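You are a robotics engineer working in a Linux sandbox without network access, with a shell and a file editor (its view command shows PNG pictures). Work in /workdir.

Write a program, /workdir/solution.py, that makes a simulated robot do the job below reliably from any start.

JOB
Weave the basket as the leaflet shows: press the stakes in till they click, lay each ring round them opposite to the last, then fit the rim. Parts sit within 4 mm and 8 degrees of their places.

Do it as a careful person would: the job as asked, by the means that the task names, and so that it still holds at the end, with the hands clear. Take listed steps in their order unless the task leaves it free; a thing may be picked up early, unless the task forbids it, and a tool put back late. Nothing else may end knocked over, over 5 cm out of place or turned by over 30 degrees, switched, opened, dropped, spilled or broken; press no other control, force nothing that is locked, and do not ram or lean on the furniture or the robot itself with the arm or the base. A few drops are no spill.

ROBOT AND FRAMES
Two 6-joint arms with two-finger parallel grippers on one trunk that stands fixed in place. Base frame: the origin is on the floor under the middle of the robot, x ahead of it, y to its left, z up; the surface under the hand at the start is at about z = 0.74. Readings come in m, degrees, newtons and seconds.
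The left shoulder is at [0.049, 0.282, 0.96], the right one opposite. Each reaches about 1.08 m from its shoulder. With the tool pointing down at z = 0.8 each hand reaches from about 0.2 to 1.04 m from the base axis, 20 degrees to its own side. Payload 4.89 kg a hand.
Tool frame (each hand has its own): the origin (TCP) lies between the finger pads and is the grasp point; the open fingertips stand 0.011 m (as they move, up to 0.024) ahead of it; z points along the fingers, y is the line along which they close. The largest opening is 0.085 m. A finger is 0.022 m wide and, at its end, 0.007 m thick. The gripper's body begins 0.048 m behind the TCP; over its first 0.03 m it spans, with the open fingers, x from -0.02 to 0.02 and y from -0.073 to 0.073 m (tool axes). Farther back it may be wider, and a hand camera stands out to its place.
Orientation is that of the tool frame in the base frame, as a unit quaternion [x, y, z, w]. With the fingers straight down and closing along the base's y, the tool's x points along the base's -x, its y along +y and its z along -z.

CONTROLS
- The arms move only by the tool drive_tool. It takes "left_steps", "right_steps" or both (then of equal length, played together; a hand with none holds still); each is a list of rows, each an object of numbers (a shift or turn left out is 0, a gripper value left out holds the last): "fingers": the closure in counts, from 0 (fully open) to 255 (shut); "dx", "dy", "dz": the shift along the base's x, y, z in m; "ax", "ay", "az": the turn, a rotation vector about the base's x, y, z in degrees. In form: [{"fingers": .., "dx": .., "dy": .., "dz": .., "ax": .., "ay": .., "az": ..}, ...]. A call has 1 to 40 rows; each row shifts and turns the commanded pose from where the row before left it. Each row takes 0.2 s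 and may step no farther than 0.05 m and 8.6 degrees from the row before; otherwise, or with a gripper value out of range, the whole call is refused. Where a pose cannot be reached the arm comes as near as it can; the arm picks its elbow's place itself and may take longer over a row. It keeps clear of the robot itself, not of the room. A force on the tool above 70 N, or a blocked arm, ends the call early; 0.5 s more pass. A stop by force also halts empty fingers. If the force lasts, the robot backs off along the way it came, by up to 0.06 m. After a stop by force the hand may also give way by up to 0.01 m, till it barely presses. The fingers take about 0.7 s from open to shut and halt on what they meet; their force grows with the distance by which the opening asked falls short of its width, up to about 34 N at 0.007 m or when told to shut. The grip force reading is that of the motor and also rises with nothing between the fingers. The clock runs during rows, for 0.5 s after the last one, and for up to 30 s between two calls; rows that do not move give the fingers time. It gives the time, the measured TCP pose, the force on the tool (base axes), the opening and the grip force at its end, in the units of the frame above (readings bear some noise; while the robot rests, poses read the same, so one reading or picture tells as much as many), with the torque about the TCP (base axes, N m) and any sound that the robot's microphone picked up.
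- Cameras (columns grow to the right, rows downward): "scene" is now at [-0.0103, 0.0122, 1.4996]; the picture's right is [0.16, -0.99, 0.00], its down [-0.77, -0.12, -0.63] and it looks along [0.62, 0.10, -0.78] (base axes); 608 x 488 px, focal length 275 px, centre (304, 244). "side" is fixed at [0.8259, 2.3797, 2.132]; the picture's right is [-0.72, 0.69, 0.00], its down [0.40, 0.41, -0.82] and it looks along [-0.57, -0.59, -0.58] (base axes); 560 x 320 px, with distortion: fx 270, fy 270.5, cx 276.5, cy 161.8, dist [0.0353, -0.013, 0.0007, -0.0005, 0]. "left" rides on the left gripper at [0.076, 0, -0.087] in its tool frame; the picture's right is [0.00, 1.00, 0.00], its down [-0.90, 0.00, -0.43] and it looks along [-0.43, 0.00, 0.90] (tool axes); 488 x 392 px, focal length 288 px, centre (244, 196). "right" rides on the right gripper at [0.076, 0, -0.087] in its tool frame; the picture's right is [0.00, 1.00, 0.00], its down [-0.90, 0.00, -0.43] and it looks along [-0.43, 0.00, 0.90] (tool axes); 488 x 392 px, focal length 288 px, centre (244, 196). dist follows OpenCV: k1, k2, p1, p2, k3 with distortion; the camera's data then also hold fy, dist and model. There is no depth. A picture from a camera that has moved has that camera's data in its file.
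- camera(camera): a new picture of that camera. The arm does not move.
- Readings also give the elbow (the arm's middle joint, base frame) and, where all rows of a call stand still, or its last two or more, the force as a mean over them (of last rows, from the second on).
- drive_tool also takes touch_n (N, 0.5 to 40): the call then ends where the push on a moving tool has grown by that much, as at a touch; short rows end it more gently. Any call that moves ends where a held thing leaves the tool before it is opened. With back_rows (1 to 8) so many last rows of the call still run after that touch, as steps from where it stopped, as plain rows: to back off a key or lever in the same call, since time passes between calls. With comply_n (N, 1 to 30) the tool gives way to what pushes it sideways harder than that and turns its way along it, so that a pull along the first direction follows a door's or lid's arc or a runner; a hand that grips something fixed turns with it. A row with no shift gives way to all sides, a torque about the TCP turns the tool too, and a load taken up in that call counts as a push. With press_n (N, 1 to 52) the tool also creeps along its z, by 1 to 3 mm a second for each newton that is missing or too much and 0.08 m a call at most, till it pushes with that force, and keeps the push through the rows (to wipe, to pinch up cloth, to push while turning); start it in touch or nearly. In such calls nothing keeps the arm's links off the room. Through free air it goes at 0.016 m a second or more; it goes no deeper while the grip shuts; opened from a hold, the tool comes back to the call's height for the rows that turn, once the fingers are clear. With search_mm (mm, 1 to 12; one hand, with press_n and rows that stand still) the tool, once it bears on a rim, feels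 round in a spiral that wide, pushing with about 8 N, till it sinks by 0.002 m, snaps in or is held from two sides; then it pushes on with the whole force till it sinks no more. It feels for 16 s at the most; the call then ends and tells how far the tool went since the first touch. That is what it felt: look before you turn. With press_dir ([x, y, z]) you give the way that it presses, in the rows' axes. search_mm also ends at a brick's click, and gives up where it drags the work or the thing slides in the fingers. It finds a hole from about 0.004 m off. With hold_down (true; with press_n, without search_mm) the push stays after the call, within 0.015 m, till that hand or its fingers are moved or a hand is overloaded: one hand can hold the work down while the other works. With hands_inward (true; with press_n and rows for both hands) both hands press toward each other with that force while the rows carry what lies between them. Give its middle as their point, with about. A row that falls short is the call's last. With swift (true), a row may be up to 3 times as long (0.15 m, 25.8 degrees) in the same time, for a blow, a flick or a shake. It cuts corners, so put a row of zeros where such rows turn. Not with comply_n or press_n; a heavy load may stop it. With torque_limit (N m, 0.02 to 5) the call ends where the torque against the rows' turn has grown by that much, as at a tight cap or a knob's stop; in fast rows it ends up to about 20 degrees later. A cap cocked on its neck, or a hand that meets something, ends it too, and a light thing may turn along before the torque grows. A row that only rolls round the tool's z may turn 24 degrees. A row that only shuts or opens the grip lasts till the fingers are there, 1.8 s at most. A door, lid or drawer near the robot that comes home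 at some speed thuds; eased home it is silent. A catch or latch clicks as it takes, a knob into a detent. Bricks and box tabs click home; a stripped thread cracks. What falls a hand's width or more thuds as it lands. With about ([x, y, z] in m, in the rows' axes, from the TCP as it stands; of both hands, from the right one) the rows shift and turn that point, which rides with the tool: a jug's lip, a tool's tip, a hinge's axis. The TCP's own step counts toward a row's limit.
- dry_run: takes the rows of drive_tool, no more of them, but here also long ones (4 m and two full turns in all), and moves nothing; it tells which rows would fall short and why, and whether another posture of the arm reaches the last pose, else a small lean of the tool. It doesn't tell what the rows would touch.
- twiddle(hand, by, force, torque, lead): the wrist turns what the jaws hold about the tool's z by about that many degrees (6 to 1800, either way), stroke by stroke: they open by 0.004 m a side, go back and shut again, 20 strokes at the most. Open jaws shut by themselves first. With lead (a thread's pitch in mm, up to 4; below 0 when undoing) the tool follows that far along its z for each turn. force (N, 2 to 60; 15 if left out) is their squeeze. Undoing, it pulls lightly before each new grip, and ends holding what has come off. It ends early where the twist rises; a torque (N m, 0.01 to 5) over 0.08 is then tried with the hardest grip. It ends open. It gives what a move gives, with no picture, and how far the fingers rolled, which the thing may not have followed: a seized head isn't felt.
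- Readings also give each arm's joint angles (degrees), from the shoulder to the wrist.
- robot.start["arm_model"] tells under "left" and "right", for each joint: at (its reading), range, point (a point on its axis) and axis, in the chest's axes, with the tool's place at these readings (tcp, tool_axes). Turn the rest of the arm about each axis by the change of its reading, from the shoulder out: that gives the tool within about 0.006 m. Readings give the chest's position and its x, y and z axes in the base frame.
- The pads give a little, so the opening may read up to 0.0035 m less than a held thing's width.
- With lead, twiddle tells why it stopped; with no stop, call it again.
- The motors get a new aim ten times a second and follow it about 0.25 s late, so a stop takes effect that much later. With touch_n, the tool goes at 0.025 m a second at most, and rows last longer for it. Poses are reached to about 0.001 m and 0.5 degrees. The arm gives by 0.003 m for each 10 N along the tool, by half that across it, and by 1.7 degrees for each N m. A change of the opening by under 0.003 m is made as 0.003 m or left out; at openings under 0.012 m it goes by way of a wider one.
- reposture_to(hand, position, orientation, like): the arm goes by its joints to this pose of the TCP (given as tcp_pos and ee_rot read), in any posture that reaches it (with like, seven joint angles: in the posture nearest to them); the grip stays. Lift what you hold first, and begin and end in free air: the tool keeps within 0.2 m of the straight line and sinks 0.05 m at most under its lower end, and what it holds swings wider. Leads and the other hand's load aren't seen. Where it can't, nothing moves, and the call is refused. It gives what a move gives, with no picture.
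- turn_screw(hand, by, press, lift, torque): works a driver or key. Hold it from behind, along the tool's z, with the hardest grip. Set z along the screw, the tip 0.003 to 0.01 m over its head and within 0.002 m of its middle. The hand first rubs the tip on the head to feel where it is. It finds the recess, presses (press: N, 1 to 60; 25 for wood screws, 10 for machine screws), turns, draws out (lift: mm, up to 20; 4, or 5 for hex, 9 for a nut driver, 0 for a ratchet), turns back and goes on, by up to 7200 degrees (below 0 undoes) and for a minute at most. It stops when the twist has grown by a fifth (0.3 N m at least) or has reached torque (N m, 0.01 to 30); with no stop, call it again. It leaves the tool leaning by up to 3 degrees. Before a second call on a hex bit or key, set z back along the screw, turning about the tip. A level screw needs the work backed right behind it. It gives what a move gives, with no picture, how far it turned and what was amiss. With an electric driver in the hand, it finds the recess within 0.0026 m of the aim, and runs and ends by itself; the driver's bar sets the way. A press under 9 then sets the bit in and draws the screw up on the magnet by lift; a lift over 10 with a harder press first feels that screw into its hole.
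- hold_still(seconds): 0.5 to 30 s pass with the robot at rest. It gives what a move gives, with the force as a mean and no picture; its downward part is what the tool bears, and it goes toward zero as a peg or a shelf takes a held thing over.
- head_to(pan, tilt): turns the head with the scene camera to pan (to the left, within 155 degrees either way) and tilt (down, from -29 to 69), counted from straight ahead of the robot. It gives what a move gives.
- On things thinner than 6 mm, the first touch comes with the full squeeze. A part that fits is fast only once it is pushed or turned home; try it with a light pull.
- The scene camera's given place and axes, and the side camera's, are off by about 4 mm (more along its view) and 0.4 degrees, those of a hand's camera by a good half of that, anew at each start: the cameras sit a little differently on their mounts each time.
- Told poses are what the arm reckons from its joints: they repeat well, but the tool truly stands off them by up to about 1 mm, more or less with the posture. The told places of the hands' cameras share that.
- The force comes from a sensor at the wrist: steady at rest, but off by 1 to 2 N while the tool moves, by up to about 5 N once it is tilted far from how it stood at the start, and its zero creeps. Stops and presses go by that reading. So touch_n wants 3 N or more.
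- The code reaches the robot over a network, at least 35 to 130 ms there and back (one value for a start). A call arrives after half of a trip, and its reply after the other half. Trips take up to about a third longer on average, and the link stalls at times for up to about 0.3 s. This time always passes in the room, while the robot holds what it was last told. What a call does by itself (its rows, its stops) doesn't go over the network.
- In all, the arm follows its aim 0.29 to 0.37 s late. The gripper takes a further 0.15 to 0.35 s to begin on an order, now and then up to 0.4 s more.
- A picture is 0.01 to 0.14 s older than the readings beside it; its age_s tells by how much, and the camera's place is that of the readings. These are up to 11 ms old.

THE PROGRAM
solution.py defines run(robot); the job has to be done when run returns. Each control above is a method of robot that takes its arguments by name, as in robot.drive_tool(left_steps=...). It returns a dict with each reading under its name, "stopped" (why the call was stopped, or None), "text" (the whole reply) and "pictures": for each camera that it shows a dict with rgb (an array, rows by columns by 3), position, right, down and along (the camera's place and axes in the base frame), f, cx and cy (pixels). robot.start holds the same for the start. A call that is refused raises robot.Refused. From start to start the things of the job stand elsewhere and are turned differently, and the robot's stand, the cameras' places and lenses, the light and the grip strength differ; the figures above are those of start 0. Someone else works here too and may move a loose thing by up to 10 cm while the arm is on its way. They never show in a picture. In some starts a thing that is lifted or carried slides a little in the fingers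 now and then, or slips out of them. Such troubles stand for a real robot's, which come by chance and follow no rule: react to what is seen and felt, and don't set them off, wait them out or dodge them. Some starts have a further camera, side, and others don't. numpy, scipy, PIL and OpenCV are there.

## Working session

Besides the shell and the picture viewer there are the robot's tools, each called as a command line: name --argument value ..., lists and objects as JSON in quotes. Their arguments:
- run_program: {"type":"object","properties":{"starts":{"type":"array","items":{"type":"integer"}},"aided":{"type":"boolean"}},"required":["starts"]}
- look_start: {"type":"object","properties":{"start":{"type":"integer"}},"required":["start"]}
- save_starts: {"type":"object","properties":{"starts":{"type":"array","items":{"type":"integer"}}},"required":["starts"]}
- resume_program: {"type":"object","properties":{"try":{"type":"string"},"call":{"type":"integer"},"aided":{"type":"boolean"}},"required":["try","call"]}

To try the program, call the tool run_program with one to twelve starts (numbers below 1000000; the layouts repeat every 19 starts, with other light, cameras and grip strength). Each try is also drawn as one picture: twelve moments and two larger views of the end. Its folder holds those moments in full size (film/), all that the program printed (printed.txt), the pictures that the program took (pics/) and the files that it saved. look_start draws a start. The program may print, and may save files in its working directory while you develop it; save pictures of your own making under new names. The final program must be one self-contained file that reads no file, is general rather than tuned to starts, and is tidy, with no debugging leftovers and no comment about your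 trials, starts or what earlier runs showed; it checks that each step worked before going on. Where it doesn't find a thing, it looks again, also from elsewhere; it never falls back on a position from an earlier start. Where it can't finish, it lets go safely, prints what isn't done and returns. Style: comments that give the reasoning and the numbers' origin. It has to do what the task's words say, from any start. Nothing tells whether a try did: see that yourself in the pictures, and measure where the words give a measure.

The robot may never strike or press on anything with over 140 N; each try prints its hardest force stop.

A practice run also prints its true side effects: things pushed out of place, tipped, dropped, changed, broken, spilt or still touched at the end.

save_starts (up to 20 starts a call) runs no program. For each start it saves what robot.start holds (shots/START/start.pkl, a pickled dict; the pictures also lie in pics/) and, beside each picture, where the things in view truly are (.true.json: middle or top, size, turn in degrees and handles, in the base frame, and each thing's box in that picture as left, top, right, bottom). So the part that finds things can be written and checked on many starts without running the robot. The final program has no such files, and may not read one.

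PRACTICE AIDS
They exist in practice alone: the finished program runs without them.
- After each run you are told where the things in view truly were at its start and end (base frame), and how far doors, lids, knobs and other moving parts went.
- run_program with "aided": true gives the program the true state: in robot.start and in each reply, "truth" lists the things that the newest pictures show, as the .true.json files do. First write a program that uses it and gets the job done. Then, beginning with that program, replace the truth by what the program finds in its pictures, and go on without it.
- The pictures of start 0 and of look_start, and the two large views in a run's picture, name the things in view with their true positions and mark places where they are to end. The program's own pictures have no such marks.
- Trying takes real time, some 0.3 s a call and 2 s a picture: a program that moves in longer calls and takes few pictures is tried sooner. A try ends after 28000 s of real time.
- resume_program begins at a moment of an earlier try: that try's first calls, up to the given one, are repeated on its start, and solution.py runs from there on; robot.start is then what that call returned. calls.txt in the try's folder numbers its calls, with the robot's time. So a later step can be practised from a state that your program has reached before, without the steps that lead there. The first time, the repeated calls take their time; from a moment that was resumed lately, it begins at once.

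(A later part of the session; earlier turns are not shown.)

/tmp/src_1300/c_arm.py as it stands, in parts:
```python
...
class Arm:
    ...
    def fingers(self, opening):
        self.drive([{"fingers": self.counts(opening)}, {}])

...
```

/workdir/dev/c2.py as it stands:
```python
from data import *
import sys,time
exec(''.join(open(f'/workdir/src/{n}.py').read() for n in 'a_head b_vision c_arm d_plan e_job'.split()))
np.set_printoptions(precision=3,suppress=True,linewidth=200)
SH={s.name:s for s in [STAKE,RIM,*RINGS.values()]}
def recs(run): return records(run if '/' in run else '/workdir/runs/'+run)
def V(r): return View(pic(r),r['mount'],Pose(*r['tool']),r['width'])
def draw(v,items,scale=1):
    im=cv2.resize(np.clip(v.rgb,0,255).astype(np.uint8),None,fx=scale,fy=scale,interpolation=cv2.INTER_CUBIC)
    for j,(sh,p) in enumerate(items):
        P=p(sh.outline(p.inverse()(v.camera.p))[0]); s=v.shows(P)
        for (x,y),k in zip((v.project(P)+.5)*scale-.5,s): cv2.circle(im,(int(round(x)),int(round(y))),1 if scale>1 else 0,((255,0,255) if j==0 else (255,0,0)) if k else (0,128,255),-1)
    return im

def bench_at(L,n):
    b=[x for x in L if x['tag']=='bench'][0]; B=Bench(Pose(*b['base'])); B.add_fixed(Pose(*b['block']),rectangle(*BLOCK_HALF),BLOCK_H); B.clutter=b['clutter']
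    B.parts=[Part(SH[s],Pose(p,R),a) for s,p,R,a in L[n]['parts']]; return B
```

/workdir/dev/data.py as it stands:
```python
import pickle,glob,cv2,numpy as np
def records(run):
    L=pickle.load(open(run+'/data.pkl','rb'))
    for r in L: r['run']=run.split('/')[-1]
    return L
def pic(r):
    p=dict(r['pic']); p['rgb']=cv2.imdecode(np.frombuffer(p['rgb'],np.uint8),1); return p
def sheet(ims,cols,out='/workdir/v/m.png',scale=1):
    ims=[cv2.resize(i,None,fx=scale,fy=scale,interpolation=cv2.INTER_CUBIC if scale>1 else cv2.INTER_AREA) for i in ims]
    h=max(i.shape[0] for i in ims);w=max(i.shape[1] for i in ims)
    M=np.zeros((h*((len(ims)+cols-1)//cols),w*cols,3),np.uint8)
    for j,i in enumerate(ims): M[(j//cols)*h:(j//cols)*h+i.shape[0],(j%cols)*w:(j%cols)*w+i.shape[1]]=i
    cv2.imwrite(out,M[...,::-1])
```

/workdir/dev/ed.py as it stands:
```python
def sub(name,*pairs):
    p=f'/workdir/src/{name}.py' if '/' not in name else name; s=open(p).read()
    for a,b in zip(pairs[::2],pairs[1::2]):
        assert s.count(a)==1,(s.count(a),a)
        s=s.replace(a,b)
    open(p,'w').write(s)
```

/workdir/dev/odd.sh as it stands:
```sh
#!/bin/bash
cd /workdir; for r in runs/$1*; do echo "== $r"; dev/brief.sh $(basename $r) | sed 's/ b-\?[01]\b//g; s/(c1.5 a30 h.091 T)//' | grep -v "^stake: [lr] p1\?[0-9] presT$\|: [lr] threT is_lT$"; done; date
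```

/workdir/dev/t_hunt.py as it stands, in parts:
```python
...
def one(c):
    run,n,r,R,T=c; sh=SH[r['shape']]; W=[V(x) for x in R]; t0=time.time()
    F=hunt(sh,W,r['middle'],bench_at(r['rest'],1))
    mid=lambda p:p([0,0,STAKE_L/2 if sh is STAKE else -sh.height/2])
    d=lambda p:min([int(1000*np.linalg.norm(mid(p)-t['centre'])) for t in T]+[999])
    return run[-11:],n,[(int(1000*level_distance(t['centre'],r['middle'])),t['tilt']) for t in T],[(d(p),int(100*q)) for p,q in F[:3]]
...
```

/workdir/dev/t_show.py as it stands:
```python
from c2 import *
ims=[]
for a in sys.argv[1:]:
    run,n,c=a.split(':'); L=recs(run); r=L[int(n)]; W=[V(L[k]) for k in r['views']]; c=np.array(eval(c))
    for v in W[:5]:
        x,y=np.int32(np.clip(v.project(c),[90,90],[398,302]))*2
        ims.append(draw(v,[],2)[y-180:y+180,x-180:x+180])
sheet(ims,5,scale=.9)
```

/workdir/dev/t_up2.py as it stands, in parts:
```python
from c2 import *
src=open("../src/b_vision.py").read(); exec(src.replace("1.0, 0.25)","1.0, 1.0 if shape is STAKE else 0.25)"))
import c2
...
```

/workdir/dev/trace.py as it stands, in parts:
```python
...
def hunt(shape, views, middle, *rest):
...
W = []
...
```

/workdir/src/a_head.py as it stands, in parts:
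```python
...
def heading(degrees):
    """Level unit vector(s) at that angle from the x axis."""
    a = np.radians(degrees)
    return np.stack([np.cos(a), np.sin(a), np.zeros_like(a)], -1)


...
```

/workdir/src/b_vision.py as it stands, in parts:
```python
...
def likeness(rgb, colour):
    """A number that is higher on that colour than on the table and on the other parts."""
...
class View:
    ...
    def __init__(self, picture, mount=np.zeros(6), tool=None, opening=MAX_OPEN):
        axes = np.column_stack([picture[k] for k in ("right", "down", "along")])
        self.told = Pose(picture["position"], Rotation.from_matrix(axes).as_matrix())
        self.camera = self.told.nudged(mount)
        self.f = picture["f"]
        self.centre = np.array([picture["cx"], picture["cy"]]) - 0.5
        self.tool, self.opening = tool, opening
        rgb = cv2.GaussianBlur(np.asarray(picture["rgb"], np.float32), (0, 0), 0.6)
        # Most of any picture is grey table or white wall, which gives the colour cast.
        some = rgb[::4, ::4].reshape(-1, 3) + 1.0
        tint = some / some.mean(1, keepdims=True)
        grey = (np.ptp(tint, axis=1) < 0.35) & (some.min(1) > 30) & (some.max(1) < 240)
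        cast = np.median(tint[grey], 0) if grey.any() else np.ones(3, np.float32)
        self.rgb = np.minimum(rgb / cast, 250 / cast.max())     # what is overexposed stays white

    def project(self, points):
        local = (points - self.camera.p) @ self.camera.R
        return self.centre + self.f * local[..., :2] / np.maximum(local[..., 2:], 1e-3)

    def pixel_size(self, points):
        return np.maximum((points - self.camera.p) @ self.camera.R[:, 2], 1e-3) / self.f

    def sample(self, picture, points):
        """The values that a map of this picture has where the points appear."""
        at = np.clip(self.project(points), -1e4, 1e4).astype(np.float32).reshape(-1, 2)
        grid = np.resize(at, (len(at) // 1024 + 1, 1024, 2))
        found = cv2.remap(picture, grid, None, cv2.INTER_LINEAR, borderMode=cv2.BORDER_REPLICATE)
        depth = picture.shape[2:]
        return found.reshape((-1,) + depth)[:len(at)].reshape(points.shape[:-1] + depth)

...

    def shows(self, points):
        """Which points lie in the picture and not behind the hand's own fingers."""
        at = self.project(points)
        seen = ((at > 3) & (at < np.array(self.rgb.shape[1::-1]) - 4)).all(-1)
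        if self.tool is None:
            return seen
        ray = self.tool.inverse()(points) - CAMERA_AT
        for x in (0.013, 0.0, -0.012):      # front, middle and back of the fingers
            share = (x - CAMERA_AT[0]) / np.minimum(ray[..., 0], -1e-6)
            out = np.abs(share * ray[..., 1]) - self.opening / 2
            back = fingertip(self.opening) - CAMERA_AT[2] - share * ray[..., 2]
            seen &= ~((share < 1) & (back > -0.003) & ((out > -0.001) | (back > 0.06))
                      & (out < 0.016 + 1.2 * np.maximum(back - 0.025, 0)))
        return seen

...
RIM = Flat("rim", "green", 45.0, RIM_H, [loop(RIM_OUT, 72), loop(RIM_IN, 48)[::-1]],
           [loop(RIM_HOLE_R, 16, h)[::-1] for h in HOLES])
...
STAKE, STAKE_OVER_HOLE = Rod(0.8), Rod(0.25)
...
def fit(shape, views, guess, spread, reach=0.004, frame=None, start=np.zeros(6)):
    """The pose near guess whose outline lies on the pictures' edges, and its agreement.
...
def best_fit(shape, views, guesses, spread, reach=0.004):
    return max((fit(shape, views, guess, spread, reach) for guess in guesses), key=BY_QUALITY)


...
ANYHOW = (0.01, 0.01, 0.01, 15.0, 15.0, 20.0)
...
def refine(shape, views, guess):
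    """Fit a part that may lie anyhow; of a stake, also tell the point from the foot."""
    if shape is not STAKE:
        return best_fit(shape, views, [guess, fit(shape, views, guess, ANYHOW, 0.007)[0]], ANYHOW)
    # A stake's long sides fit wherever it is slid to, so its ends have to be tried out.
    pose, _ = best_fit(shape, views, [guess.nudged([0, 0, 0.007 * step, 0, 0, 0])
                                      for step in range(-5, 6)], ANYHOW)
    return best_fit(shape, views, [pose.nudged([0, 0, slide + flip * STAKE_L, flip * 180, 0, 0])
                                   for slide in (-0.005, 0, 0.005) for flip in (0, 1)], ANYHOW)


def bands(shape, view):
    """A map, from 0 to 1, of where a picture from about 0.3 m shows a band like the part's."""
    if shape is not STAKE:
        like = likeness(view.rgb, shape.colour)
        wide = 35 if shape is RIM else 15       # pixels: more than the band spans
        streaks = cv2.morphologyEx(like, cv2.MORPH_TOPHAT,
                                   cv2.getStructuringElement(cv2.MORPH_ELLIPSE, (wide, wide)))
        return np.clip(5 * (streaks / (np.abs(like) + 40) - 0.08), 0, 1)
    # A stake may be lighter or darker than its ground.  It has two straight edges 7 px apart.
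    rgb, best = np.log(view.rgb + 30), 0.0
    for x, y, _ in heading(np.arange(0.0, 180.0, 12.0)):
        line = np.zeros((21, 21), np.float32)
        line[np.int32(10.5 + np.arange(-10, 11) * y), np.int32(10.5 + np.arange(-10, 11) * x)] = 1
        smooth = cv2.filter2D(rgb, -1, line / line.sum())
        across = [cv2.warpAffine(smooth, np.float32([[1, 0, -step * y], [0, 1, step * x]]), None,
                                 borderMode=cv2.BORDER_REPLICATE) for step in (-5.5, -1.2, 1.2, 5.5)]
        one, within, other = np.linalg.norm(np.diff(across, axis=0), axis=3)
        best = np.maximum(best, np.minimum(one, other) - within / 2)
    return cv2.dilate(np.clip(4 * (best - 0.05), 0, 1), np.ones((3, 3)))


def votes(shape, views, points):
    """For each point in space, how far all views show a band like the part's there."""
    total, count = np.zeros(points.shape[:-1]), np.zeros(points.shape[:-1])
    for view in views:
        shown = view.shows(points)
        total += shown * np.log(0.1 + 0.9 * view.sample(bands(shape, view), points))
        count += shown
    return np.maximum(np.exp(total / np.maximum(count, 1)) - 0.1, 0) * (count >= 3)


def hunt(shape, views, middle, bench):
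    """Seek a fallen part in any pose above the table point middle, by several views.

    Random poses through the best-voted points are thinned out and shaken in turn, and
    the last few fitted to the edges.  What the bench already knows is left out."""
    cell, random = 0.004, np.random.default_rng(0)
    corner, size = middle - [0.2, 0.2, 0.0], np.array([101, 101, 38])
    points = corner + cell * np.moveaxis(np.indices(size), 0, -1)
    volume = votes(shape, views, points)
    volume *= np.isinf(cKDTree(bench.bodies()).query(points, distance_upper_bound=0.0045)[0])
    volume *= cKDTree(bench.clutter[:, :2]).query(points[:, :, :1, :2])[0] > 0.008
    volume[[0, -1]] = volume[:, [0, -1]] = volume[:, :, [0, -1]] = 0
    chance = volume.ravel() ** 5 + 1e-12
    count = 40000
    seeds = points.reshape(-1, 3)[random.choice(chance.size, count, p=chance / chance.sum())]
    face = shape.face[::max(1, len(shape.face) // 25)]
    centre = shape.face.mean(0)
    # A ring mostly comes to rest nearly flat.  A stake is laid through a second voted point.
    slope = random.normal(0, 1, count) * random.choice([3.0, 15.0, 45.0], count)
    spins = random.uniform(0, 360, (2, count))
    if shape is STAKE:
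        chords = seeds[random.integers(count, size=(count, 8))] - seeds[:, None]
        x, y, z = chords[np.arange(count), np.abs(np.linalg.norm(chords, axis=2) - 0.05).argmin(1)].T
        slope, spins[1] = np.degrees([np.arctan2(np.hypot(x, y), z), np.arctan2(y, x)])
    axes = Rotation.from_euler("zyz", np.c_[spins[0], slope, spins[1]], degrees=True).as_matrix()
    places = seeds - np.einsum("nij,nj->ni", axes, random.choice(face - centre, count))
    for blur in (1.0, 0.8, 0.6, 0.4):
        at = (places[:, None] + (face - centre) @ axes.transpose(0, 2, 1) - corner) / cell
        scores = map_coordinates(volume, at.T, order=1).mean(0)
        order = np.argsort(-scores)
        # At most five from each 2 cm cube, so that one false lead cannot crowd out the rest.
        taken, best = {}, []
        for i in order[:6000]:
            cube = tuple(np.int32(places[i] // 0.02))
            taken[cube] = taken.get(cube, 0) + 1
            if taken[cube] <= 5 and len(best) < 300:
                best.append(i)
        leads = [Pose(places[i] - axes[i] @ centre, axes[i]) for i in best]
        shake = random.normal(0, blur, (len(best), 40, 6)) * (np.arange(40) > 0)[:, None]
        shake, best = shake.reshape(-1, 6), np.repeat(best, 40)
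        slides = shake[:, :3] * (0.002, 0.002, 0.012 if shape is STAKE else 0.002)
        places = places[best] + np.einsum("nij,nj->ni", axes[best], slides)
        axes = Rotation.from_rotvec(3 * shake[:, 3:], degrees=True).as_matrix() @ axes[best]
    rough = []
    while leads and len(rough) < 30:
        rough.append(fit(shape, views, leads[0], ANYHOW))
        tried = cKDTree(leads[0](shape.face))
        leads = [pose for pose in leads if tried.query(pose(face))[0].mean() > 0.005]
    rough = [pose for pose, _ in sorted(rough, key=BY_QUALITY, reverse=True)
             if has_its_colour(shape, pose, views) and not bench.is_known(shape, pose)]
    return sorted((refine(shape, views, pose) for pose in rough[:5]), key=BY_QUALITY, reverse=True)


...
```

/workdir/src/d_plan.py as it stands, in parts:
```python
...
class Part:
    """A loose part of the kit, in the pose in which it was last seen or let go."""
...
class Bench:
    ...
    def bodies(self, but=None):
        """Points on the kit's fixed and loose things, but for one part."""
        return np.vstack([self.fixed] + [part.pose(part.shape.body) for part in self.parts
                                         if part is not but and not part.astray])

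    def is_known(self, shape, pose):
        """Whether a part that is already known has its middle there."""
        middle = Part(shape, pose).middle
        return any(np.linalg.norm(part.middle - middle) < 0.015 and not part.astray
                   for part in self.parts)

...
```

View /workdir/v/m.png

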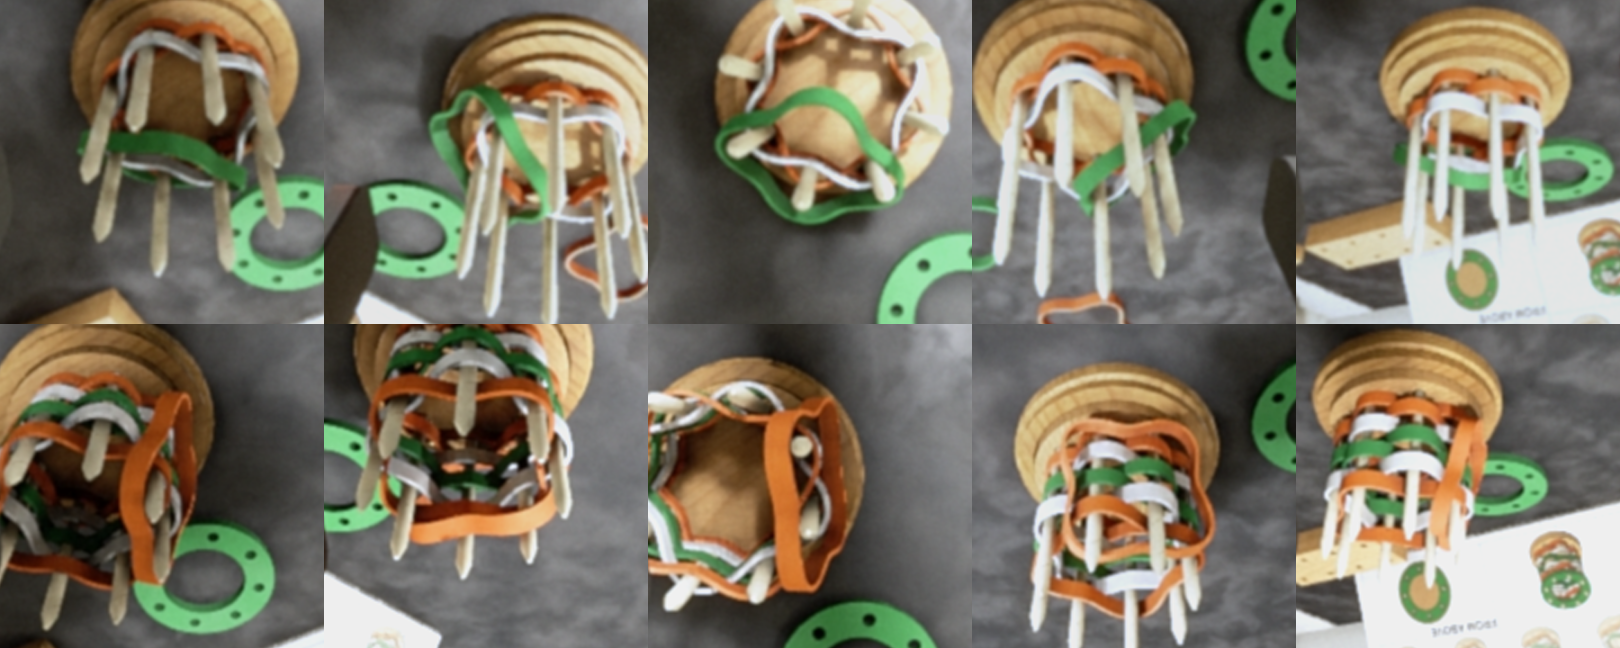

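```bash
cd /workdir && PYTHONPATH=dev python - <<'E'
from ed import *
sub('d_plan','''        """Whether a part that is already known has its middle there."""
        middle = Part(shape, pose).middle
        return any(np.linalg.norm(part.middle - middle) < 0.015 and not part.astray
                   for part in self.parts)''','''        """Whether a known part that could be mistaken for this one has its middle there."""
        middle = Part(shape, pose).middle
        return any(np.linalg.norm(part.middle - middle) < 0.015 for part in self.parts
                   if not part.astray and (part.shape is STAKE) == (shape is STAKE))''')
E
cd dev && time python t_hunt.py '014*' '012*' '011*'
```

```text
/014_start2 25 [(9, 90)] [(112, 50), (211, 47), (188, 45)]
/014_start2 42 [(22, 70)] [(34, 53), (28, 52), (19, 51)]
/014_start2 65 [(43, 29)] [(3, 64), (3, 64), (4, 63)]
/014_start2 80 [(35, 44)] [(0, 62), (0, 61), (6, 33)]
/014_start3 47 [(50, 54)] [(1, 63), (1, 63), (1, 63)]
/014_start3 60 [(48, 58)] [(9, 47), (7, 38), (18, 37)]
/014_start3 78 [(43, 77)] [(1, 47), (21, 42), (24, 34)]
/014_start4 48 [(31, 23)] [(0, 67), (2, 49), (20, 42)]
/014_start4 76 [(60, 23)] [(1, 76), (1, 75), (4, 61)]
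/014_start4 86 [(34, 51)] [(1, 75), (1, 74), (5, 48)]
/014_start4 98 [(15, 0)] [(1, 86), (1, 86), (16, 30)]
/014_start6 51 [(49, 14)] [(0, 85), (0, 85), (11, 49)]
/014_start6 66 [(44, 58)] [(1, 76), (4, 45), (10, 42)]
012_start13 22 [(6, 73)] [(1, 89), (1, 89), (1, 89)]
012_start13 37 [(26, 90)] [(1, 94), (1, 94), (1, 94)]
012_start13 55 [(15, 82)] [(1, 94), (1, 94), (1, 94)]
012_start13 122 [(35, 35)] [(0, 73), (5, 52), (31, 31)]
012_start14 24 [(4, 90)] [(0, 96), (0, 96), (0, 96)]
012_start14 37 [(60, 90)] [(1, 93), (1, 93), (1, 93)]
/012_start7 32 [(11, 90)] [(1, 94), (1, 94), (1, 94)]
/012_start7 44 [(11, 90)] [(12, 65), (35, 60), (85, 54)]
/012_start7 51 [(0, 90)] [(1, 94), (1, 94), (207, 59)]
/012_start7 107 [(29, 53)] [(0, 73), (14, 50), (50, 46)]
/012_start8 27 [(6, 64)] [(1, 90), (1, 89), (226, 69)]
/012_start8 39 [(25, 90)] [(0, 88), (0, 88), (0, 88)]
/012_start8 46 [(1, 90)] [(2, 95), (2, 95), (197, 65)]
/012_start8 64 [(25, 63)] [(0, 82), (231, 53), (79, 51)]
/012_start8 95 [(69, 23)] [(1, 81), (12, 46), (9, 45)]
/012_start8 129 [(31, 56)] [(1, 78), (12, 50), (49, 48)]
/011_start1 21 [(11, 65)] [(0, 78), (32, 54), (231, 48)]
/011_start1 34 [(0, 0)] [(127, 63), (43, 55), (68, 53)]
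/011_start1 45 [(31, 90)] [(0, 95), (0, 95), (0, 95)]
/011_start1 94 [(2, 90)] [(0, 95), (151, 50), (150, 49)]
/011_start1 113 [(29, 99)] [(0, 94), (0, 94), (10, 65)]
/011_start5 24 [(22, 90)] [(1, 94), (1, 92), (3, 83)]
/011_start5 38 [(1, 90)] [(0, 96), (0, 96), (145, 59)]
/011_start5 71 [(1, 0)] [(10, 69), (10, 69), (16, 68)]
/011_start5 77 [(40, 90)] [(1, 89), (1, 89), (14, 61)]
33 negatives [(96, 'rt8', 82), (95, 't13', 67), (94, 'rt8', 75), (92, 't13', 73), (91, 't13', 93), (89, 'rt7', 64), (68, 'rt5', 113), (68, 'rt2', 98), (56, 'rt6', 143), (53, 'rt6', 123), (52, 'rt6', 129), (50, 'rt6', 118), (50, 'rt2', 110), (48, 'rt2', 92)]
real	2m11.191s
user	4m9.400s
sys	0m1.870s
```

```bash
cd /workdir && cp -r src /tmp/src_a && PYTHONPATH=dev python - <<'E'
from ed import *
sub('b_vision','''        self.tool, self.opening = tool, opening
''','''        self.tool, self.opening, self.screen = tool, opening, None
''','''    def shows(self, points):
        """Which points lie in the picture and not behind the hand's own fingers."""
        at = self.project(points)
        seen = ((at > 3) & (at < np.array(self.rgb.shape[1::-1]) - 4)).all(-1)
''','''    def hide_behind(self, points):
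        """Count as hidden, from now on, what lies over 1 cm behind these points of known things."""
        points = points[self.shows(points)]
        nearest = np.ones(self.rgb.shape[:2], np.float32)
        np.minimum.at(nearest, tuple(np.int32(self.project(points).T[::-1] + 0.5)),
                      self.pixel_size(points))
        self.screen = cv2.erode(nearest, np.ones((5, 5))) + 0.01 / self.f

    def shows(self, points):
        """Which points lie in the picture, and not behind known things or the own fingers."""
        at = self.project(points)
        seen = ((at > 3) & (at < np.array(self.rgb.shape[1::-1]) - 4)).all(-1)
        if self.screen is not None:
            seen &= self.pixel_size(points) < self.sample(self.screen, points)
''')
sub('/workdir/dev/t_hunt.py','''    F=hunt(sh,W,r['middle'],bench_at(r['rest'],1))''','''    B=bench_at(r['rest'],1)
    for v in W: v.hide_behind(B.bodies())
    F=hunt(sh,W,r['middle'],B)''')
E
cd dev && time python t_hunt.py '014*' '012*' '011*'
```

```text
/014_start2 25 [(9, 90)] [(4, 53), (116, 49), (192, 46)]
/014_start2 42 [(22, 70)] [(33, 53), (20, 52), (20, 51)]
/014_start2 65 [(43, 29)] [(3, 68), (3, 67), (4, 66)]
/014_start2 80 [(35, 44)] [(0, 78), (0, 78), (14, 35)]
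/014_start3 47 [(50, 54)] [(1, 74), (1, 74), (1, 74)]
/014_start3 60 [(48, 58)] [(17, 42), (7, 41), (30, 38)]
/014_start3 78 [(43, 77)] [(1, 54), (21, 46), (1, 46)]
/014_start4 48 [(31, 23)] [(0, 83), (20, 58), (28, 42)]
/014_start4 76 [(60, 23)] [(1, 86), (1, 86), (1, 86)]
/014_start4 86 [(34, 51)] [(1, 77), (1, 77), (7, 43)]
/014_start4 98 [(15, 0)] [(1, 86), (1, 86), (9, 28)]
/014_start6 51 [(49, 14)] [(0, 88), (0, 87), (0, 87)]
/014_start6 66 [(44, 58)] [(6, 49), (24, 39), (31, 37)]
012_start13 22 [(6, 73)] [(1, 89), (1, 89), (1, 89)]
012_start13 37 [(26, 90)] [(1, 95), (1, 95), (1, 95)]
012_start13 55 [(15, 82)] [(1, 95), (1, 94), (1, 94)]
012_start13 122 [(35, 35)] [(0, 82), (0, 82), (0, 82)]
012_start14 24 [(4, 90)] [(0, 96), (0, 96), (0, 96)]
012_start14 37 [(60, 90)] [(1, 96), (1, 96), (1, 94)]
/012_start7 32 [(11, 90)] [(1, 95), (1, 94), (1, 94)]
/012_start7 44 [(11, 90)] [(2, 83), (2, 82), (3, 82)]
/012_start7 51 [(0, 90)] [(1, 94), (1, 93), (164, 54)]
/012_start7 107 [(29, 53)] [(0, 83), (4, 59), (27, 51)]
/012_start8 27 [(6, 64)] [(1, 90), (1, 90), (234, 67)]
/012_start8 39 [(25, 90)] [(0, 92), (0, 92), (177, 51)]
/012_start8 46 [(1, 90)] [(2, 95), (2, 95), (198, 65)]
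/012_start8 64 [(25, 63)] [(0, 87), (236, 54), (231, 53)]
/012_start8 95 [(69, 23)] [(1, 89), (1, 89), (16, 54)]
/012_start8 129 [(31, 56)] [(1, 81), (4, 51), (11, 49)]
/011_start1 21 [(11, 65)] [(0, 78), (33, 51), (28, 44)]
/011_start1 34 [(0, 0)] [(112, 56), (68, 54), (46, 52)]
/011_start1 45 [(31, 90)] [(0, 95), (0, 95), (0, 95)]
/011_start1 94 [(2, 90)] [(0, 95), (140, 53), (189, 52)]
/011_start1 113 [(29, 99)] [(0, 94), (0, 94), (10, 66)]
/011_start5 24 [(22, 90)] [(1, 96), (1, 96), (1, 96)]
/011_start5 38 [(1, 90)] [(0, 96), (0, 96), (145, 59)]
/011_start5 71 [(1, 0)] [(229, 71), (18, 70), (7, 69)]
/011_start5 77 [(40, 90)] [(1, 89), (14, 62), (135, 50)]
33 negatives [(96, 'rt8', 82), (96, 'rt8', 75), (95, 't13', 67), (91, 't13', 93), (91, 'rt7', 64), (76, 'rt2', 98), (63, 'rt2', 92), (60, 't13', 73), (54, 'rt6', 123), (53, 'rt6', 129), (51, 'rt5', 125), (51, 'rt2', 110), (49, 'rt6', 143), (49, 'rt6', 112)]
real	2m21.306s
user	4m28.174s
sys	0m1.852s
```

```bash
cd /workdir && PYTHONPATH=dev python - <<'E'
from ed import *
sub('b_vision','''        return best_fit(shape, views, [guess, fit(shape, views, guess, ANYHOW, 0.007)[0]], ANYHOW)
''','''        # The outline fits roughly however it is spun, so the spin has to be tried out.
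        spun = [fit(shape, views, guess.spun(shape.period * share), ANYHOW, 0.007)[0]
                for share in (0, 0.25, 0.5, 0.75)]
        return best_fit(shape, views, [guess] + spun, ANYHOW)
''')
E
cd dev && time python t_hunt.py '014*' '012*' | grep -v ", 90)\]"
```

```text
/014_start2 42 [(22, 70)] [(33, 53), (20, 52), (20, 51)]
/014_start2 65 [(43, 29)] [(3, 68), (3, 67), (4, 66)]
/014_start2 80 [(35, 44)] [(0, 78), (0, 78), (0, 78)]
/014_start3 47 [(50, 54)] [(1, 74), (1, 74), (1, 74)]
/014_start3 60 [(48, 58)] [(12, 49), (10, 49), (15, 44)]
/014_start3 78 [(43, 77)] [(1, 62), (1, 55), (21, 47)]
/014_start4 48 [(31, 23)] [(0, 83), (20, 58), (28, 42)]
/014_start4 76 [(60, 23)] [(1, 86), (1, 86), (1, 86)]
/014_start4 86 [(34, 51)] [(1, 77), (1, 77), (4, 51)]
/014_start4 98 [(15, 0)] [(1, 86), (1, 86), (5, 30)]
/014_start6 51 [(49, 14)] [(0, 88), (0, 88), (0, 87)]
/014_start6 66 [(44, 58)] [(6, 49), (24, 39), (31, 37)]
012_start13 22 [(6, 73)] [(1, 89), (1, 89), (1, 89)]
012_start13 55 [(15, 82)] [(1, 95), (1, 94), (1, 94)]
012_start13 122 [(35, 35)] [(0, 82), (0, 82), (0, 82)]
/012_start7 107 [(29, 53)] [(0, 83), (4, 59), (30, 52)]
/012_start8 27 [(6, 64)] [(1, 90), (1, 90), (234, 67)]
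/012_start8 64 [(25, 63)] [(0, 87), (236, 54), (231, 53)]
/012_start8 95 [(69, 23)] [(1, 89), (1, 89), (16, 54)]
/012_start8 129 [(31, 56)] [(1, 81), (4, 51), (11, 49)]
23 negatives [(96, 'rt8', 82), (96, 'rt8', 75), (95, 't13', 67), (91, 't13', 93), (91, 'rt7', 64), (76, 'rt2', 98), (67, 'rt2', 92), (60, 't13', 73), (55, 'rt2', 110), (54, 'rt6', 129), (54, 'rt6', 123), (51, 'rt6', 118), (49, 'rt6', 143), (49, 'rt6', 112)]
real	1m53.404s
user	3m27.665s
sys	0m1.746s
```

```bash
cd /workdir/dev && python t_show.py 014_start3:60:.723,.162,.793 014_start3:78:.748,.118,.837; cd ..; grep -n "ORACLE" runs/014_start2/log.txt | head -3 | cut -c1-200; dev/odd.sh 014_start6 | cut -c1-900
```

```text
97:        ORACLE {'name': 'rolled paper stake', 'centre': [0.578, 0.099, 0.772], 'size': [0.007, 0.007, 0.111], 'yaw': 59.0, 'tilt': 90, 'foot_top_z': [0.767, 0.776]}
194:        ORACLE {'name': 'rolled paper stake', 'centre': [0.623, 0.066, 0.771], 'size': [0.007, 0.007, 0.111], 'yaw': 142.0, 'tilt': 70, 'foot_top_z': [0.748, 0.794]}
357:        ORACLE {'name': 'orange wavy ring', 'centre': [0.558, 0.165, 0.767], 'size': [0.095, 0.095, 0.01], 'yaw': -124.0, 'tilt': 29, 'foot_top_z': [0.734, 0.799]}
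== runs/014_start6
stake: r p-15 p-15 GT p11 presT
orange ring: r r(c.0 a0 h-.003 F) nopick aside DROP @[.587 .127 .749] t0 y-36 l threT is_lT
orange ring: r r(c.0 a0 h-.003 F) nopick aside @[.531 .062 .749] t0 y-0 r r(c.0 a0 h-.003 F) nopick aside @[.529 .060 .749] t0 y-0 r r(c.0 a0 h-.003 F) nopick aside @[.528 .061 .749] t0 y-0 r threT is_lT
green ring: l DROP H.85t14 @[.621 -.043 .760] t14 y15 l threT is_lT
green ring: l DROP @[.753 -.093 .749] t0 y7 l threT is_lT
white ring: l DROP H.56t59 H.77t58 @[.725 .063 .800] t58 y51 l threT is_lT
orange ring: r DROP @[.653 -.169 .749] t0 y-40 r threT is_lT
orange ring: l DROP H1.60t73 @[.723 .057 .821] t73 y106 l(c.5 a35 h-.003 F) nopick H1.67t72 H1.65t73 H1.79t72 H1.64t73 H1.42t73 H.53t14 H.52t45 H- H.33t40 H.56t90 H.31t131 Trouble('the orange ring is not to be found')
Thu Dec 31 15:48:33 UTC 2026
```

View /workdir/v/m.png

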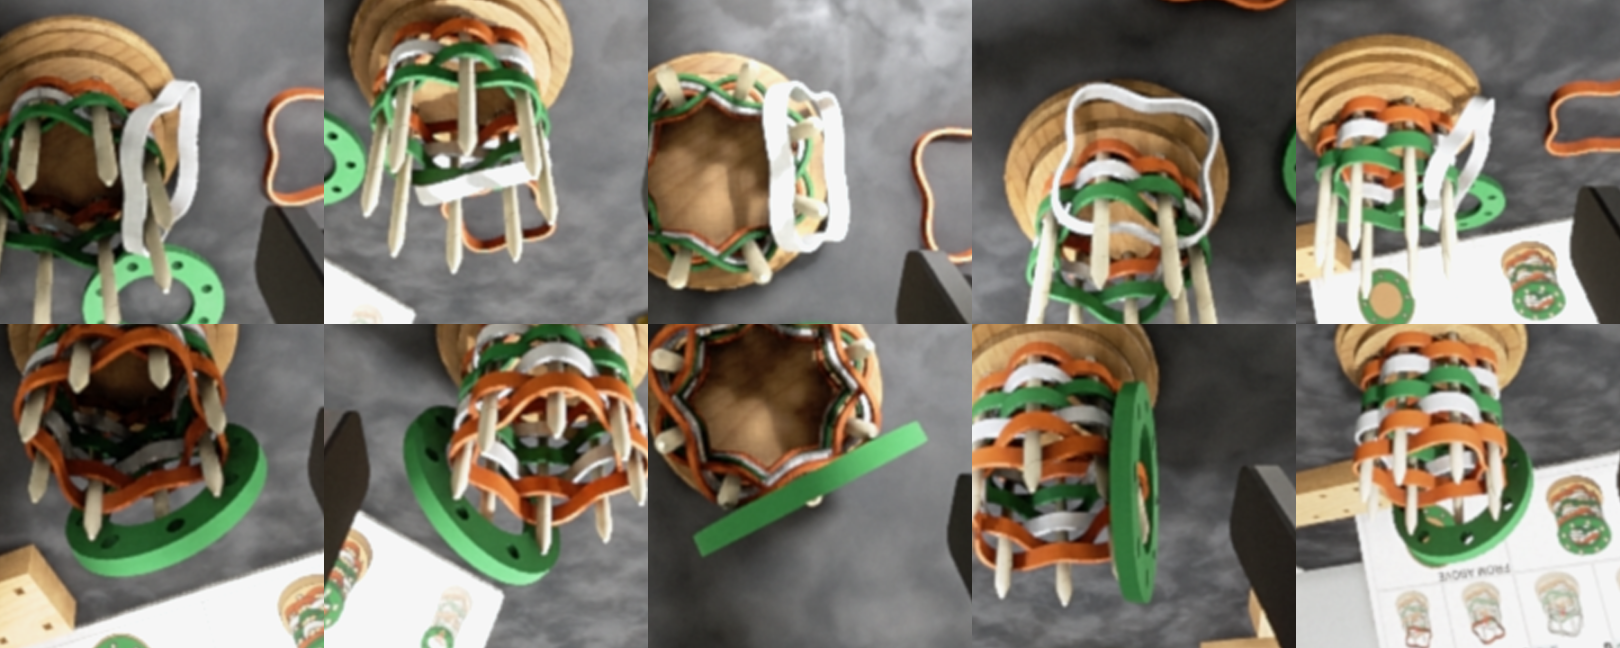

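```bash
cd /workdir && PYTHONPATH=dev python - <<'E'
from ed import *
sub('b_vision','''    face = shape.face[::max(1, len(shape.face) // 25)]
    centre = shape.face.mean(0)''','''    face = shape.inside[::max(1, len(shape.inside) // 25)]
    centre = shape.inside.mean(0)''','''tried = cKDTree(leads[0](shape.face))''','''tried = cKDTree(leads[0](shape.inside))''',
'''for blur in (1.0, 0.8, 0.6, 0.4):''','''for blur in (2.0, 1.4, 1.0, 0.8, 0.6, 0.4):''')
E
cd dev && time python t_hunt.py '014*' '012*' '011*'
```

```text
/014_start2 25 [(9, 90)] [(3, 50), (112, 49), (162, 46)]
/014_start2 42 [(22, 70)] [(27, 54), (35, 50), (38, 50)]
/014_start2 65 [(43, 29)] [(3, 68), (3, 68), (3, 67)]
/014_start2 80 [(35, 44)] [(0, 78), (0, 78), (0, 78)]
/014_start3 47 [(50, 54)] [(1, 74), (1, 74), (1, 74)]
/014_start3 60 [(48, 58)] [(1, 80), (1, 80), (16, 46)]
/014_start3 78 [(43, 77)] [(1, 54), (4, 47), (21, 46)]
/014_start4 48 [(31, 23)] [(0, 84), (12, 55), (21, 53)]
/014_start4 76 [(60, 23)] [(1, 86), (1, 86), (1, 86)]
/014_start4 86 [(34, 51)] [(1, 77), (1, 77), (7, 47)]
/014_start4 98 [(15, 0)] [(1, 86), (1, 86), (1, 74)]
/014_start6 51 [(49, 14)] [(0, 88), (0, 88), (0, 87)]
/014_start6 66 [(44, 58)] [(1, 57), (23, 38), (23, 38)]
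012_start13 22 [(6, 73)] [(1, 89), (1, 89), (1, 89)]
012_start13 37 [(26, 90)] [(1, 95), (1, 95), (1, 95)]
012_start13 55 [(15, 82)] [(1, 95), (1, 94), (1, 94)]
012_start13 122 [(35, 35)] [(0, 82), (0, 82), (0, 82)]
012_start14 24 [(4, 90)] [(0, 96), (0, 96), (0, 96)]
012_start14 37 [(60, 90)] [(1, 96), (1, 96), (1, 96)]
/012_start7 32 [(11, 90)] [(1, 95), (1, 94), (1, 94)]
/012_start7 44 [(11, 90)] [(2, 82), (2, 82), (3, 82)]
/012_start7 51 [(0, 90)] [(1, 94), (1, 93), (162, 54)]
/012_start7 107 [(29, 53)] [(0, 83), (30, 53), (15, 51)]
/012_start8 27 [(6, 64)] [(1, 90), (1, 90), (234, 70)]
/012_start8 39 [(25, 90)] [(0, 92), (0, 92), (0, 92)]
/012_start8 46 [(1, 90)] [(2, 95), (2, 95), (198, 66)]
/012_start8 64 [(25, 63)] [(1, 87), (1, 87), (220, 54)]
/012_start8 95 [(69, 23)] [(1, 89), (1, 89), (1, 89)]
/012_start8 129 [(31, 56)] [(1, 81), (1, 81), (5, 59)]
/011_start1 21 [(11, 65)] [(0, 78), (34, 51), (20, 48)]
/011_start1 34 [(0, 0)] [(112, 56), (112, 55), (68, 55)]
/011_start1 45 [(31, 90)] [(0, 96), (0, 95), (0, 95)]
/011_start1 94 [(2, 90)] [(0, 95), (225, 53), (140, 50)]
/011_start1 113 [(29, 99)] [(0, 94), (10, 65), (124, 54)]
/011_start5 24 [(22, 90)] [(1, 96), (1, 96), (1, 92)]
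/011_start5 38 [(1, 90)] [(0, 96), (0, 96), (145, 59)]
/011_start5 71 [(1, 0)] [(230, 72), (20, 70), (7, 69)]
/011_start5 77 [(40, 90)] [(13, 61), (134, 51), (135, 51)]
33 negatives [(96, 'rt8', 82), (96, 'rt8', 75), (95, 't13', 67), (92, 'rt5', 157), (91, 't13', 93), (91, 'rt7', 64), (76, 'rt2', 98), (71, 'rt5', 142), (68, 'rt2', 92), (65, 'rt6', 129), (60, 't13', 73), (55, 'rt2', 110), (54, 'rt6', 123), (53, 'rt6', 118)]
real	2m30.976s
user	4m50.482s
sys	0m1.703s
```

```bash
cd /workdir && PYTHONPATH=dev python - <<'E'
from ed import *
sub('b_vision','''        spun = [fit(shape, views, guess.spun(shape.period * share), ANYHOW, 0.007)[0]
                for share in (0, 0.25, 0.5, 0.75)]
        return best_fit(shape, views, [guess] + spun, ANYHOW)
''','''        for reach in (0.007, 0.004):
            guess, _ = best_fit(shape, views, [guess.spun(shape.period * step / 4)
                                               for step in range(4)], ANYHOW, reach)
        return fit(shape, views, guess, ANYHOW)
''')
E
cd dev && cat > t_band.py <<'E'
from c2 import *
ims=[]
for a in sys.argv[1:]:
    run,n,c=a.split(':'); L=recs(run); r=L[int(n)]; W=[V(L[k]) for k in r['views']]; c=np.array(eval(c))
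    for k in (0,1):
      for v in W[:5]:
        x,y=np.int32(np.clip(v.project(c),[80,80],[408,312]))*2
        im=draw(v,[],2) if k==0 else cv2.resize(np.uint8(255*bands(SH[r['shape']],v)),None,fx=2,fy=2)[...,None].repeat(3,2)
        ims.append(im[y-160:y+160,x-160:x+160])
sheet(ims,5,scale=.8)
E
grep ORACLE ../runs/011_start5/log.txt | cut -c1-150 | sed -n 4,6p;  python t_band.py 014_start2:25:.578,.099,.772 014_start2:42:.623,.066,.771
```

```text
      ORACLE {'name': 'rolled paper stake', 'centre': [0.543, 0.095, 0.744], 'size': [0.007, 0.007, 0.111], 'yaw': -120.0, 'tilt': 90, 'foot_top_z': [
      ORACLE {'name': 'rolled paper stake', 'centre': [0.543, 0.095, 0.744], 'size': [0.007, 0.007, 0.111], 'yaw': -120.0, 'tilt': 90, 'foot_top_z': [
      ORACLE {'name': 'rolled paper stake', 'centre': [0.543, 0.095, 0.744], 'size': [0.007, 0.007, 0.111], 'yaw': -120.0, 'tilt': 90, 'foot_top_z': [
```

View /workdir/v/m.png

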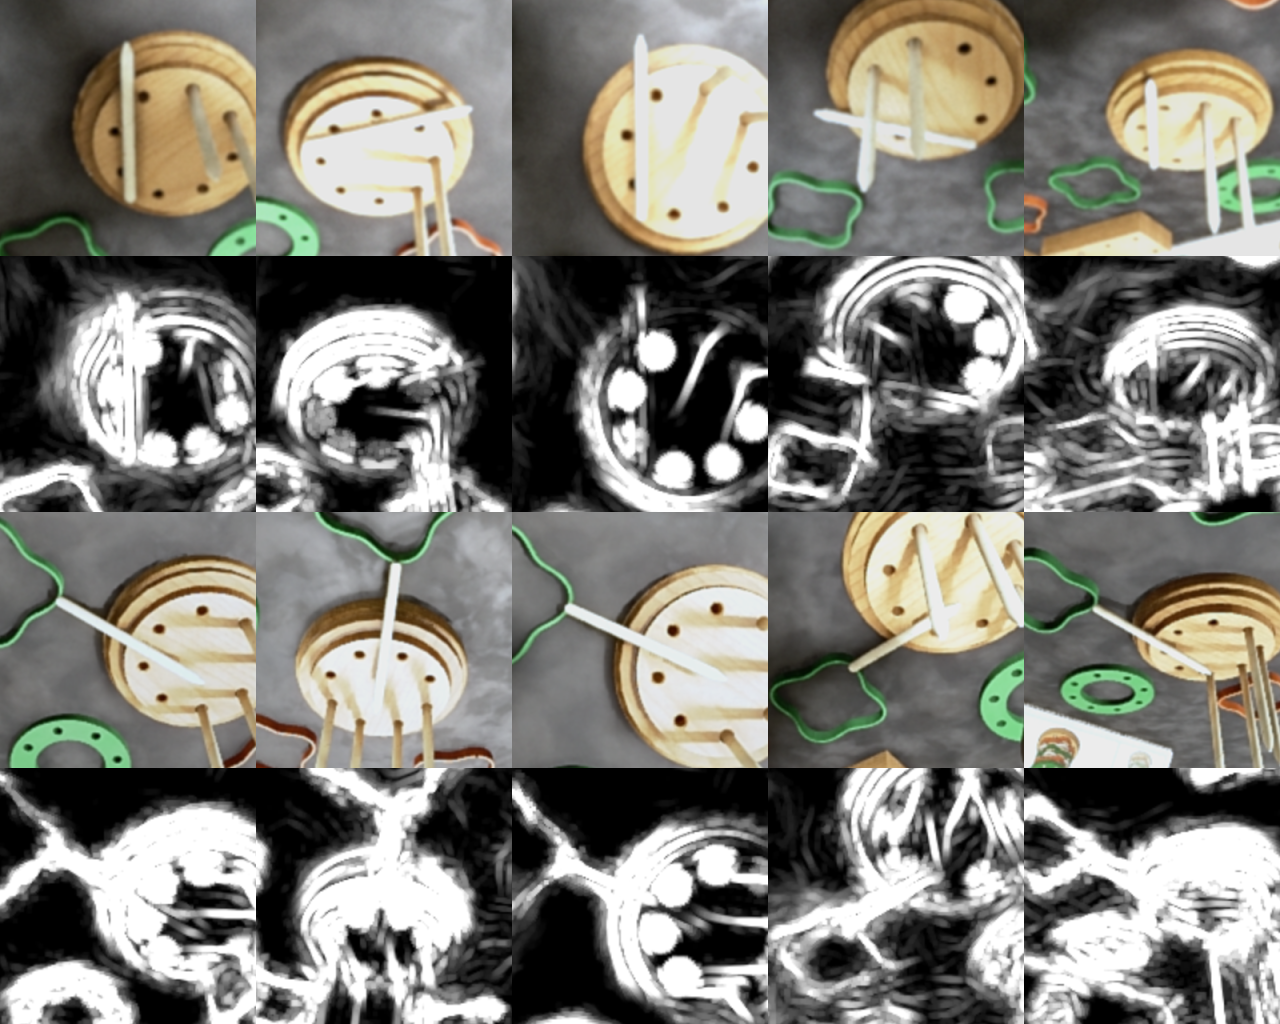

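```bash
cd /workdir && PYTHONPATH=dev python - <<'E'
from ed import *
s=open('src/b_vision.py').read()
a=s.index('def bands(shape, view):'); b=s.index('def hunt(')
s=s[:a]+'''def bands(shape, view):
    """Maps, from 0 to 1, of where a picture from about 0.3 m shows a band like the part's.

    For a stake there is one for each direction in the picture."""
    if shape is not STAKE:
        like = likeness(view.rgb, shape.colour)
        wide = 35 if shape is RIM else 15       # pixels: more than the band spans
        streaks = cv2.morphologyEx(like, cv2.MORPH_TOPHAT,
                                   cv2.getStructuringElement(cv2.MORPH_ELLIPSE, (wide, wide)))
        return np.clip(5 * (streaks / (np.abs(like) + 40) - 0.08), 0, 1)[None]
    # A stake may be lighter or darker than its ground.  It has two straight edges 7 px apart.
    rgb, maps = np.log(view.rgb + 30), []
    for x, y, _ in heading(np.arange(0.0, 180.0, 12.0)):
        line = np.zeros((21, 21), np.float32)
        line[np.int32(10.5 + np.arange(-10, 11) * y), np.int32(10.5 + np.arange(-10, 11) * x)] = 1
        smooth = cv2.filter2D(rgb, -1, line / line.sum())
        across = [cv2.warpAffine(smooth, np.float32([[1, 0, -off * y], [0, 1, off * x]]), None,
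                                 borderMode=cv2.BORDER_REPLICATE) for off in (-5.5, -1.2, 1.2, 5.5)]
        one, within, other = np.linalg.norm(np.diff(across, axis=0), axis=3)
        maps.append(cv2.dilate(np.minimum(one, other) - within / 2, np.ones((3, 3))))
    return np.clip(4 * (np.array(maps) - 0.05), 0, 1)


def votes(views, maps, points):
    """For each point in space, how far all views show a band like the part's there."""
    total, count = np.zeros(points.shape[:-1]), np.zeros(points.shape[:-1])
    for view, stack in zip(views, maps):
        shown = view.shows(points)
        total += shown * np.log(0.1 + 0.9 * view.sample(stack.max(0), points))
        count += shown
    return np.maximum(np.exp(total / np.maximum(count, 1)) - 0.1, 0) * (count >= 3)


def aligned(view, stack, lines):
    """For each point of each straight line, how far the view shows a band running that way."""
    x, y = np.moveaxis(view.project(lines), 2, 0)
    way = np.round(np.arctan2(y[:, -1:] - y[:, :1], x[:, -1:] - x[:, :1]) / np.pi * len(stack))
    return map_coordinates(stack, np.broadcast_arrays(way % len(stack), y, x), order=0)


'''+s[b:]
open('src/b_vision.py','w').write(s)
sub('b_vision','''    volume = votes(shape, views, points)
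    volume *= np.isinf(cKDTree(bench.bodies()).query(points, distance_upper_bound=0.0045)[0])
    volume *= cKDTree(bench.clutter[:, :2]).query(points[:, :, :1, :2])[0] > 0.008
    volume[[0, -1]] = volume[:, [0, -1]] = volume[:, :, [0, -1]] = 0
''','''    free = np.isinf(cKDTree(bench.bodies()).query(points, distance_upper_bound=0.0045)[0])
    free &= cKDTree(bench.clutter[:, :2]).query(points[:, :, :1, :2])[0] > 0.008
    free = np.pad(np.float32(free[1:-1, 1:-1, 1:-1]), 1)
    maps = [bands(shape, view) for view in views]
    volume = free * votes(views, maps, points)
''','''        at = (places[:, None] + (face - centre) @ axes.transpose(0, 2, 1) - corner) / cell
        scores = map_coordinates(volume, at.T, order=1).mean(0)
        order = np.argsort(-scores)
''','''        at = places[:, None] + (face - centre) @ axes.transpose(0, 2, 1)
        scores = map_coordinates(free if shape is STAKE else volume, ((at - corner) / cell).T,
                                 order=1).T
        if shape is STAKE:
            scores *= sum(np.sqrt(aligned(view, stack, at)) for view, stack in zip(views, maps)) ** 2
        order = np.argsort(-scores.mean(1))
''')
E
cd dev && time python t_hunt.py '014*' '012*' '011*'
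```

```text
/014_start2 25 [(9, 90)] [(0, 76), (0, 75), (3, 63)]
/014_start2 42 [(22, 70)] [(0, 80), (0, 79), (0, 79)]
/014_start2 65 [(43, 29)] [(3, 68), (3, 68), (3, 68)]
/014_start2 80 [(35, 44)] [(0, 78), (0, 77), (0, 77)]
/014_start3 47 [(50, 54)] [(1, 74), (1, 74), (1, 74)]
/014_start3 60 [(48, 58)] [(1, 80), (1, 80), (16, 47)]
/014_start3 78 [(43, 77)] [(1, 55), (4, 49), (20, 45)]
/014_start4 48 [(31, 23)] [(0, 83), (8, 58), (21, 52)]
/014_start4 76 [(60, 23)] [(1, 86), (1, 86), (1, 86)]
/014_start4 86 [(34, 51)] [(1, 77), (1, 77), (5, 50)]
/014_start4 98 [(15, 0)] [(1, 86), (1, 86), (1, 86)]
/014_start6 51 [(49, 14)] [(0, 87), (0, 87), (0, 87)]
/014_start6 66 [(44, 58)] [(1, 58), (23, 38), (22, 38)]
012_start13 22 [(6, 73)] [(1, 89), (1, 89), (1, 89)]
012_start13 37 [(26, 90)] [(1, 96), (1, 95), (1, 95)]
012_start13 55 [(15, 82)] [(1, 94), (1, 94), (1, 94)]
012_start13 122 [(35, 35)] [(0, 82), (0, 82), (0, 82)]
012_start14 24 [(4, 90)] [(0, 96), (0, 96), (0, 96)]
012_start14 37 [(60, 90)] [(1, 97), (1, 96), (1, 96)]
/012_start7 32 [(11, 90)] [(1, 95), (1, 94), (1, 94)]
/012_start7 44 [(11, 90)] [(2, 83), (2, 83), (3, 82)]
/012_start7 51 [(0, 90)] [(1, 94), (1, 94), (1, 94)]
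/012_start7 107 [(29, 53)] [(0, 83), (15, 51), (31, 51)]
/012_start8 27 [(6, 64)] [(1, 90), (1, 90), (1, 90)]
/012_start8 39 [(25, 90)] [(0, 92), (0, 92), (0, 92)]
/012_start8 46 [(1, 90)] [(2, 95), (2, 95), (2, 95)]
/012_start8 64 [(25, 63)] [(0, 87), (1, 87), (1, 87)]
/012_start8 95 [(69, 23)] [(1, 89), (1, 89), (1, 89)]
/012_start8 129 [(31, 56)] [(1, 81), (1, 81), (1, 72)]
/011_start1 21 [(11, 65)] [(0, 78), (0, 78), (0, 78)]
/011_start1 34 [(0, 0)] [(15, 54), (26, 53), (3, 52)]
/011_start1 45 [(31, 90)] [(0, 96), (0, 95), (0, 95)]
/011_start1 94 [(2, 90)] [(0, 95), (0, 95), (0, 95)]
/011_start1 113 [(29, 99)] [(0, 94), (0, 94), (0, 94)]
/011_start5 24 [(22, 90)] [(1, 96), (1, 96), (1, 96)]
/011_start5 38 [(1, 90)] [(0, 96), (0, 96), (0, 96)]
/011_start5 71 [(1, 0)] [(91, 57), (143, 54), (71, 44)]
/011_start5 77 [(40, 90)] [(1, 89), (1, 89), (1, 89)]
33 negatives [(96, 'rt8', 82), (96, 'rt8', 75), (95, 't13', 67), (93, 't13', 73), (92, 'rt5', 157), (91, 't13', 93), (91, 'rt7', 64), (76, 'rt2', 98), (68, 'rt2', 92), (66, 'rt6', 129), (58, 'rt5', 142), (56, 'rt6', 123), (56, 'rt5', 168), (54, 'rt2', 110)]
real	2m45.416s
user	5m14.183s
sys	0m3.216s
```

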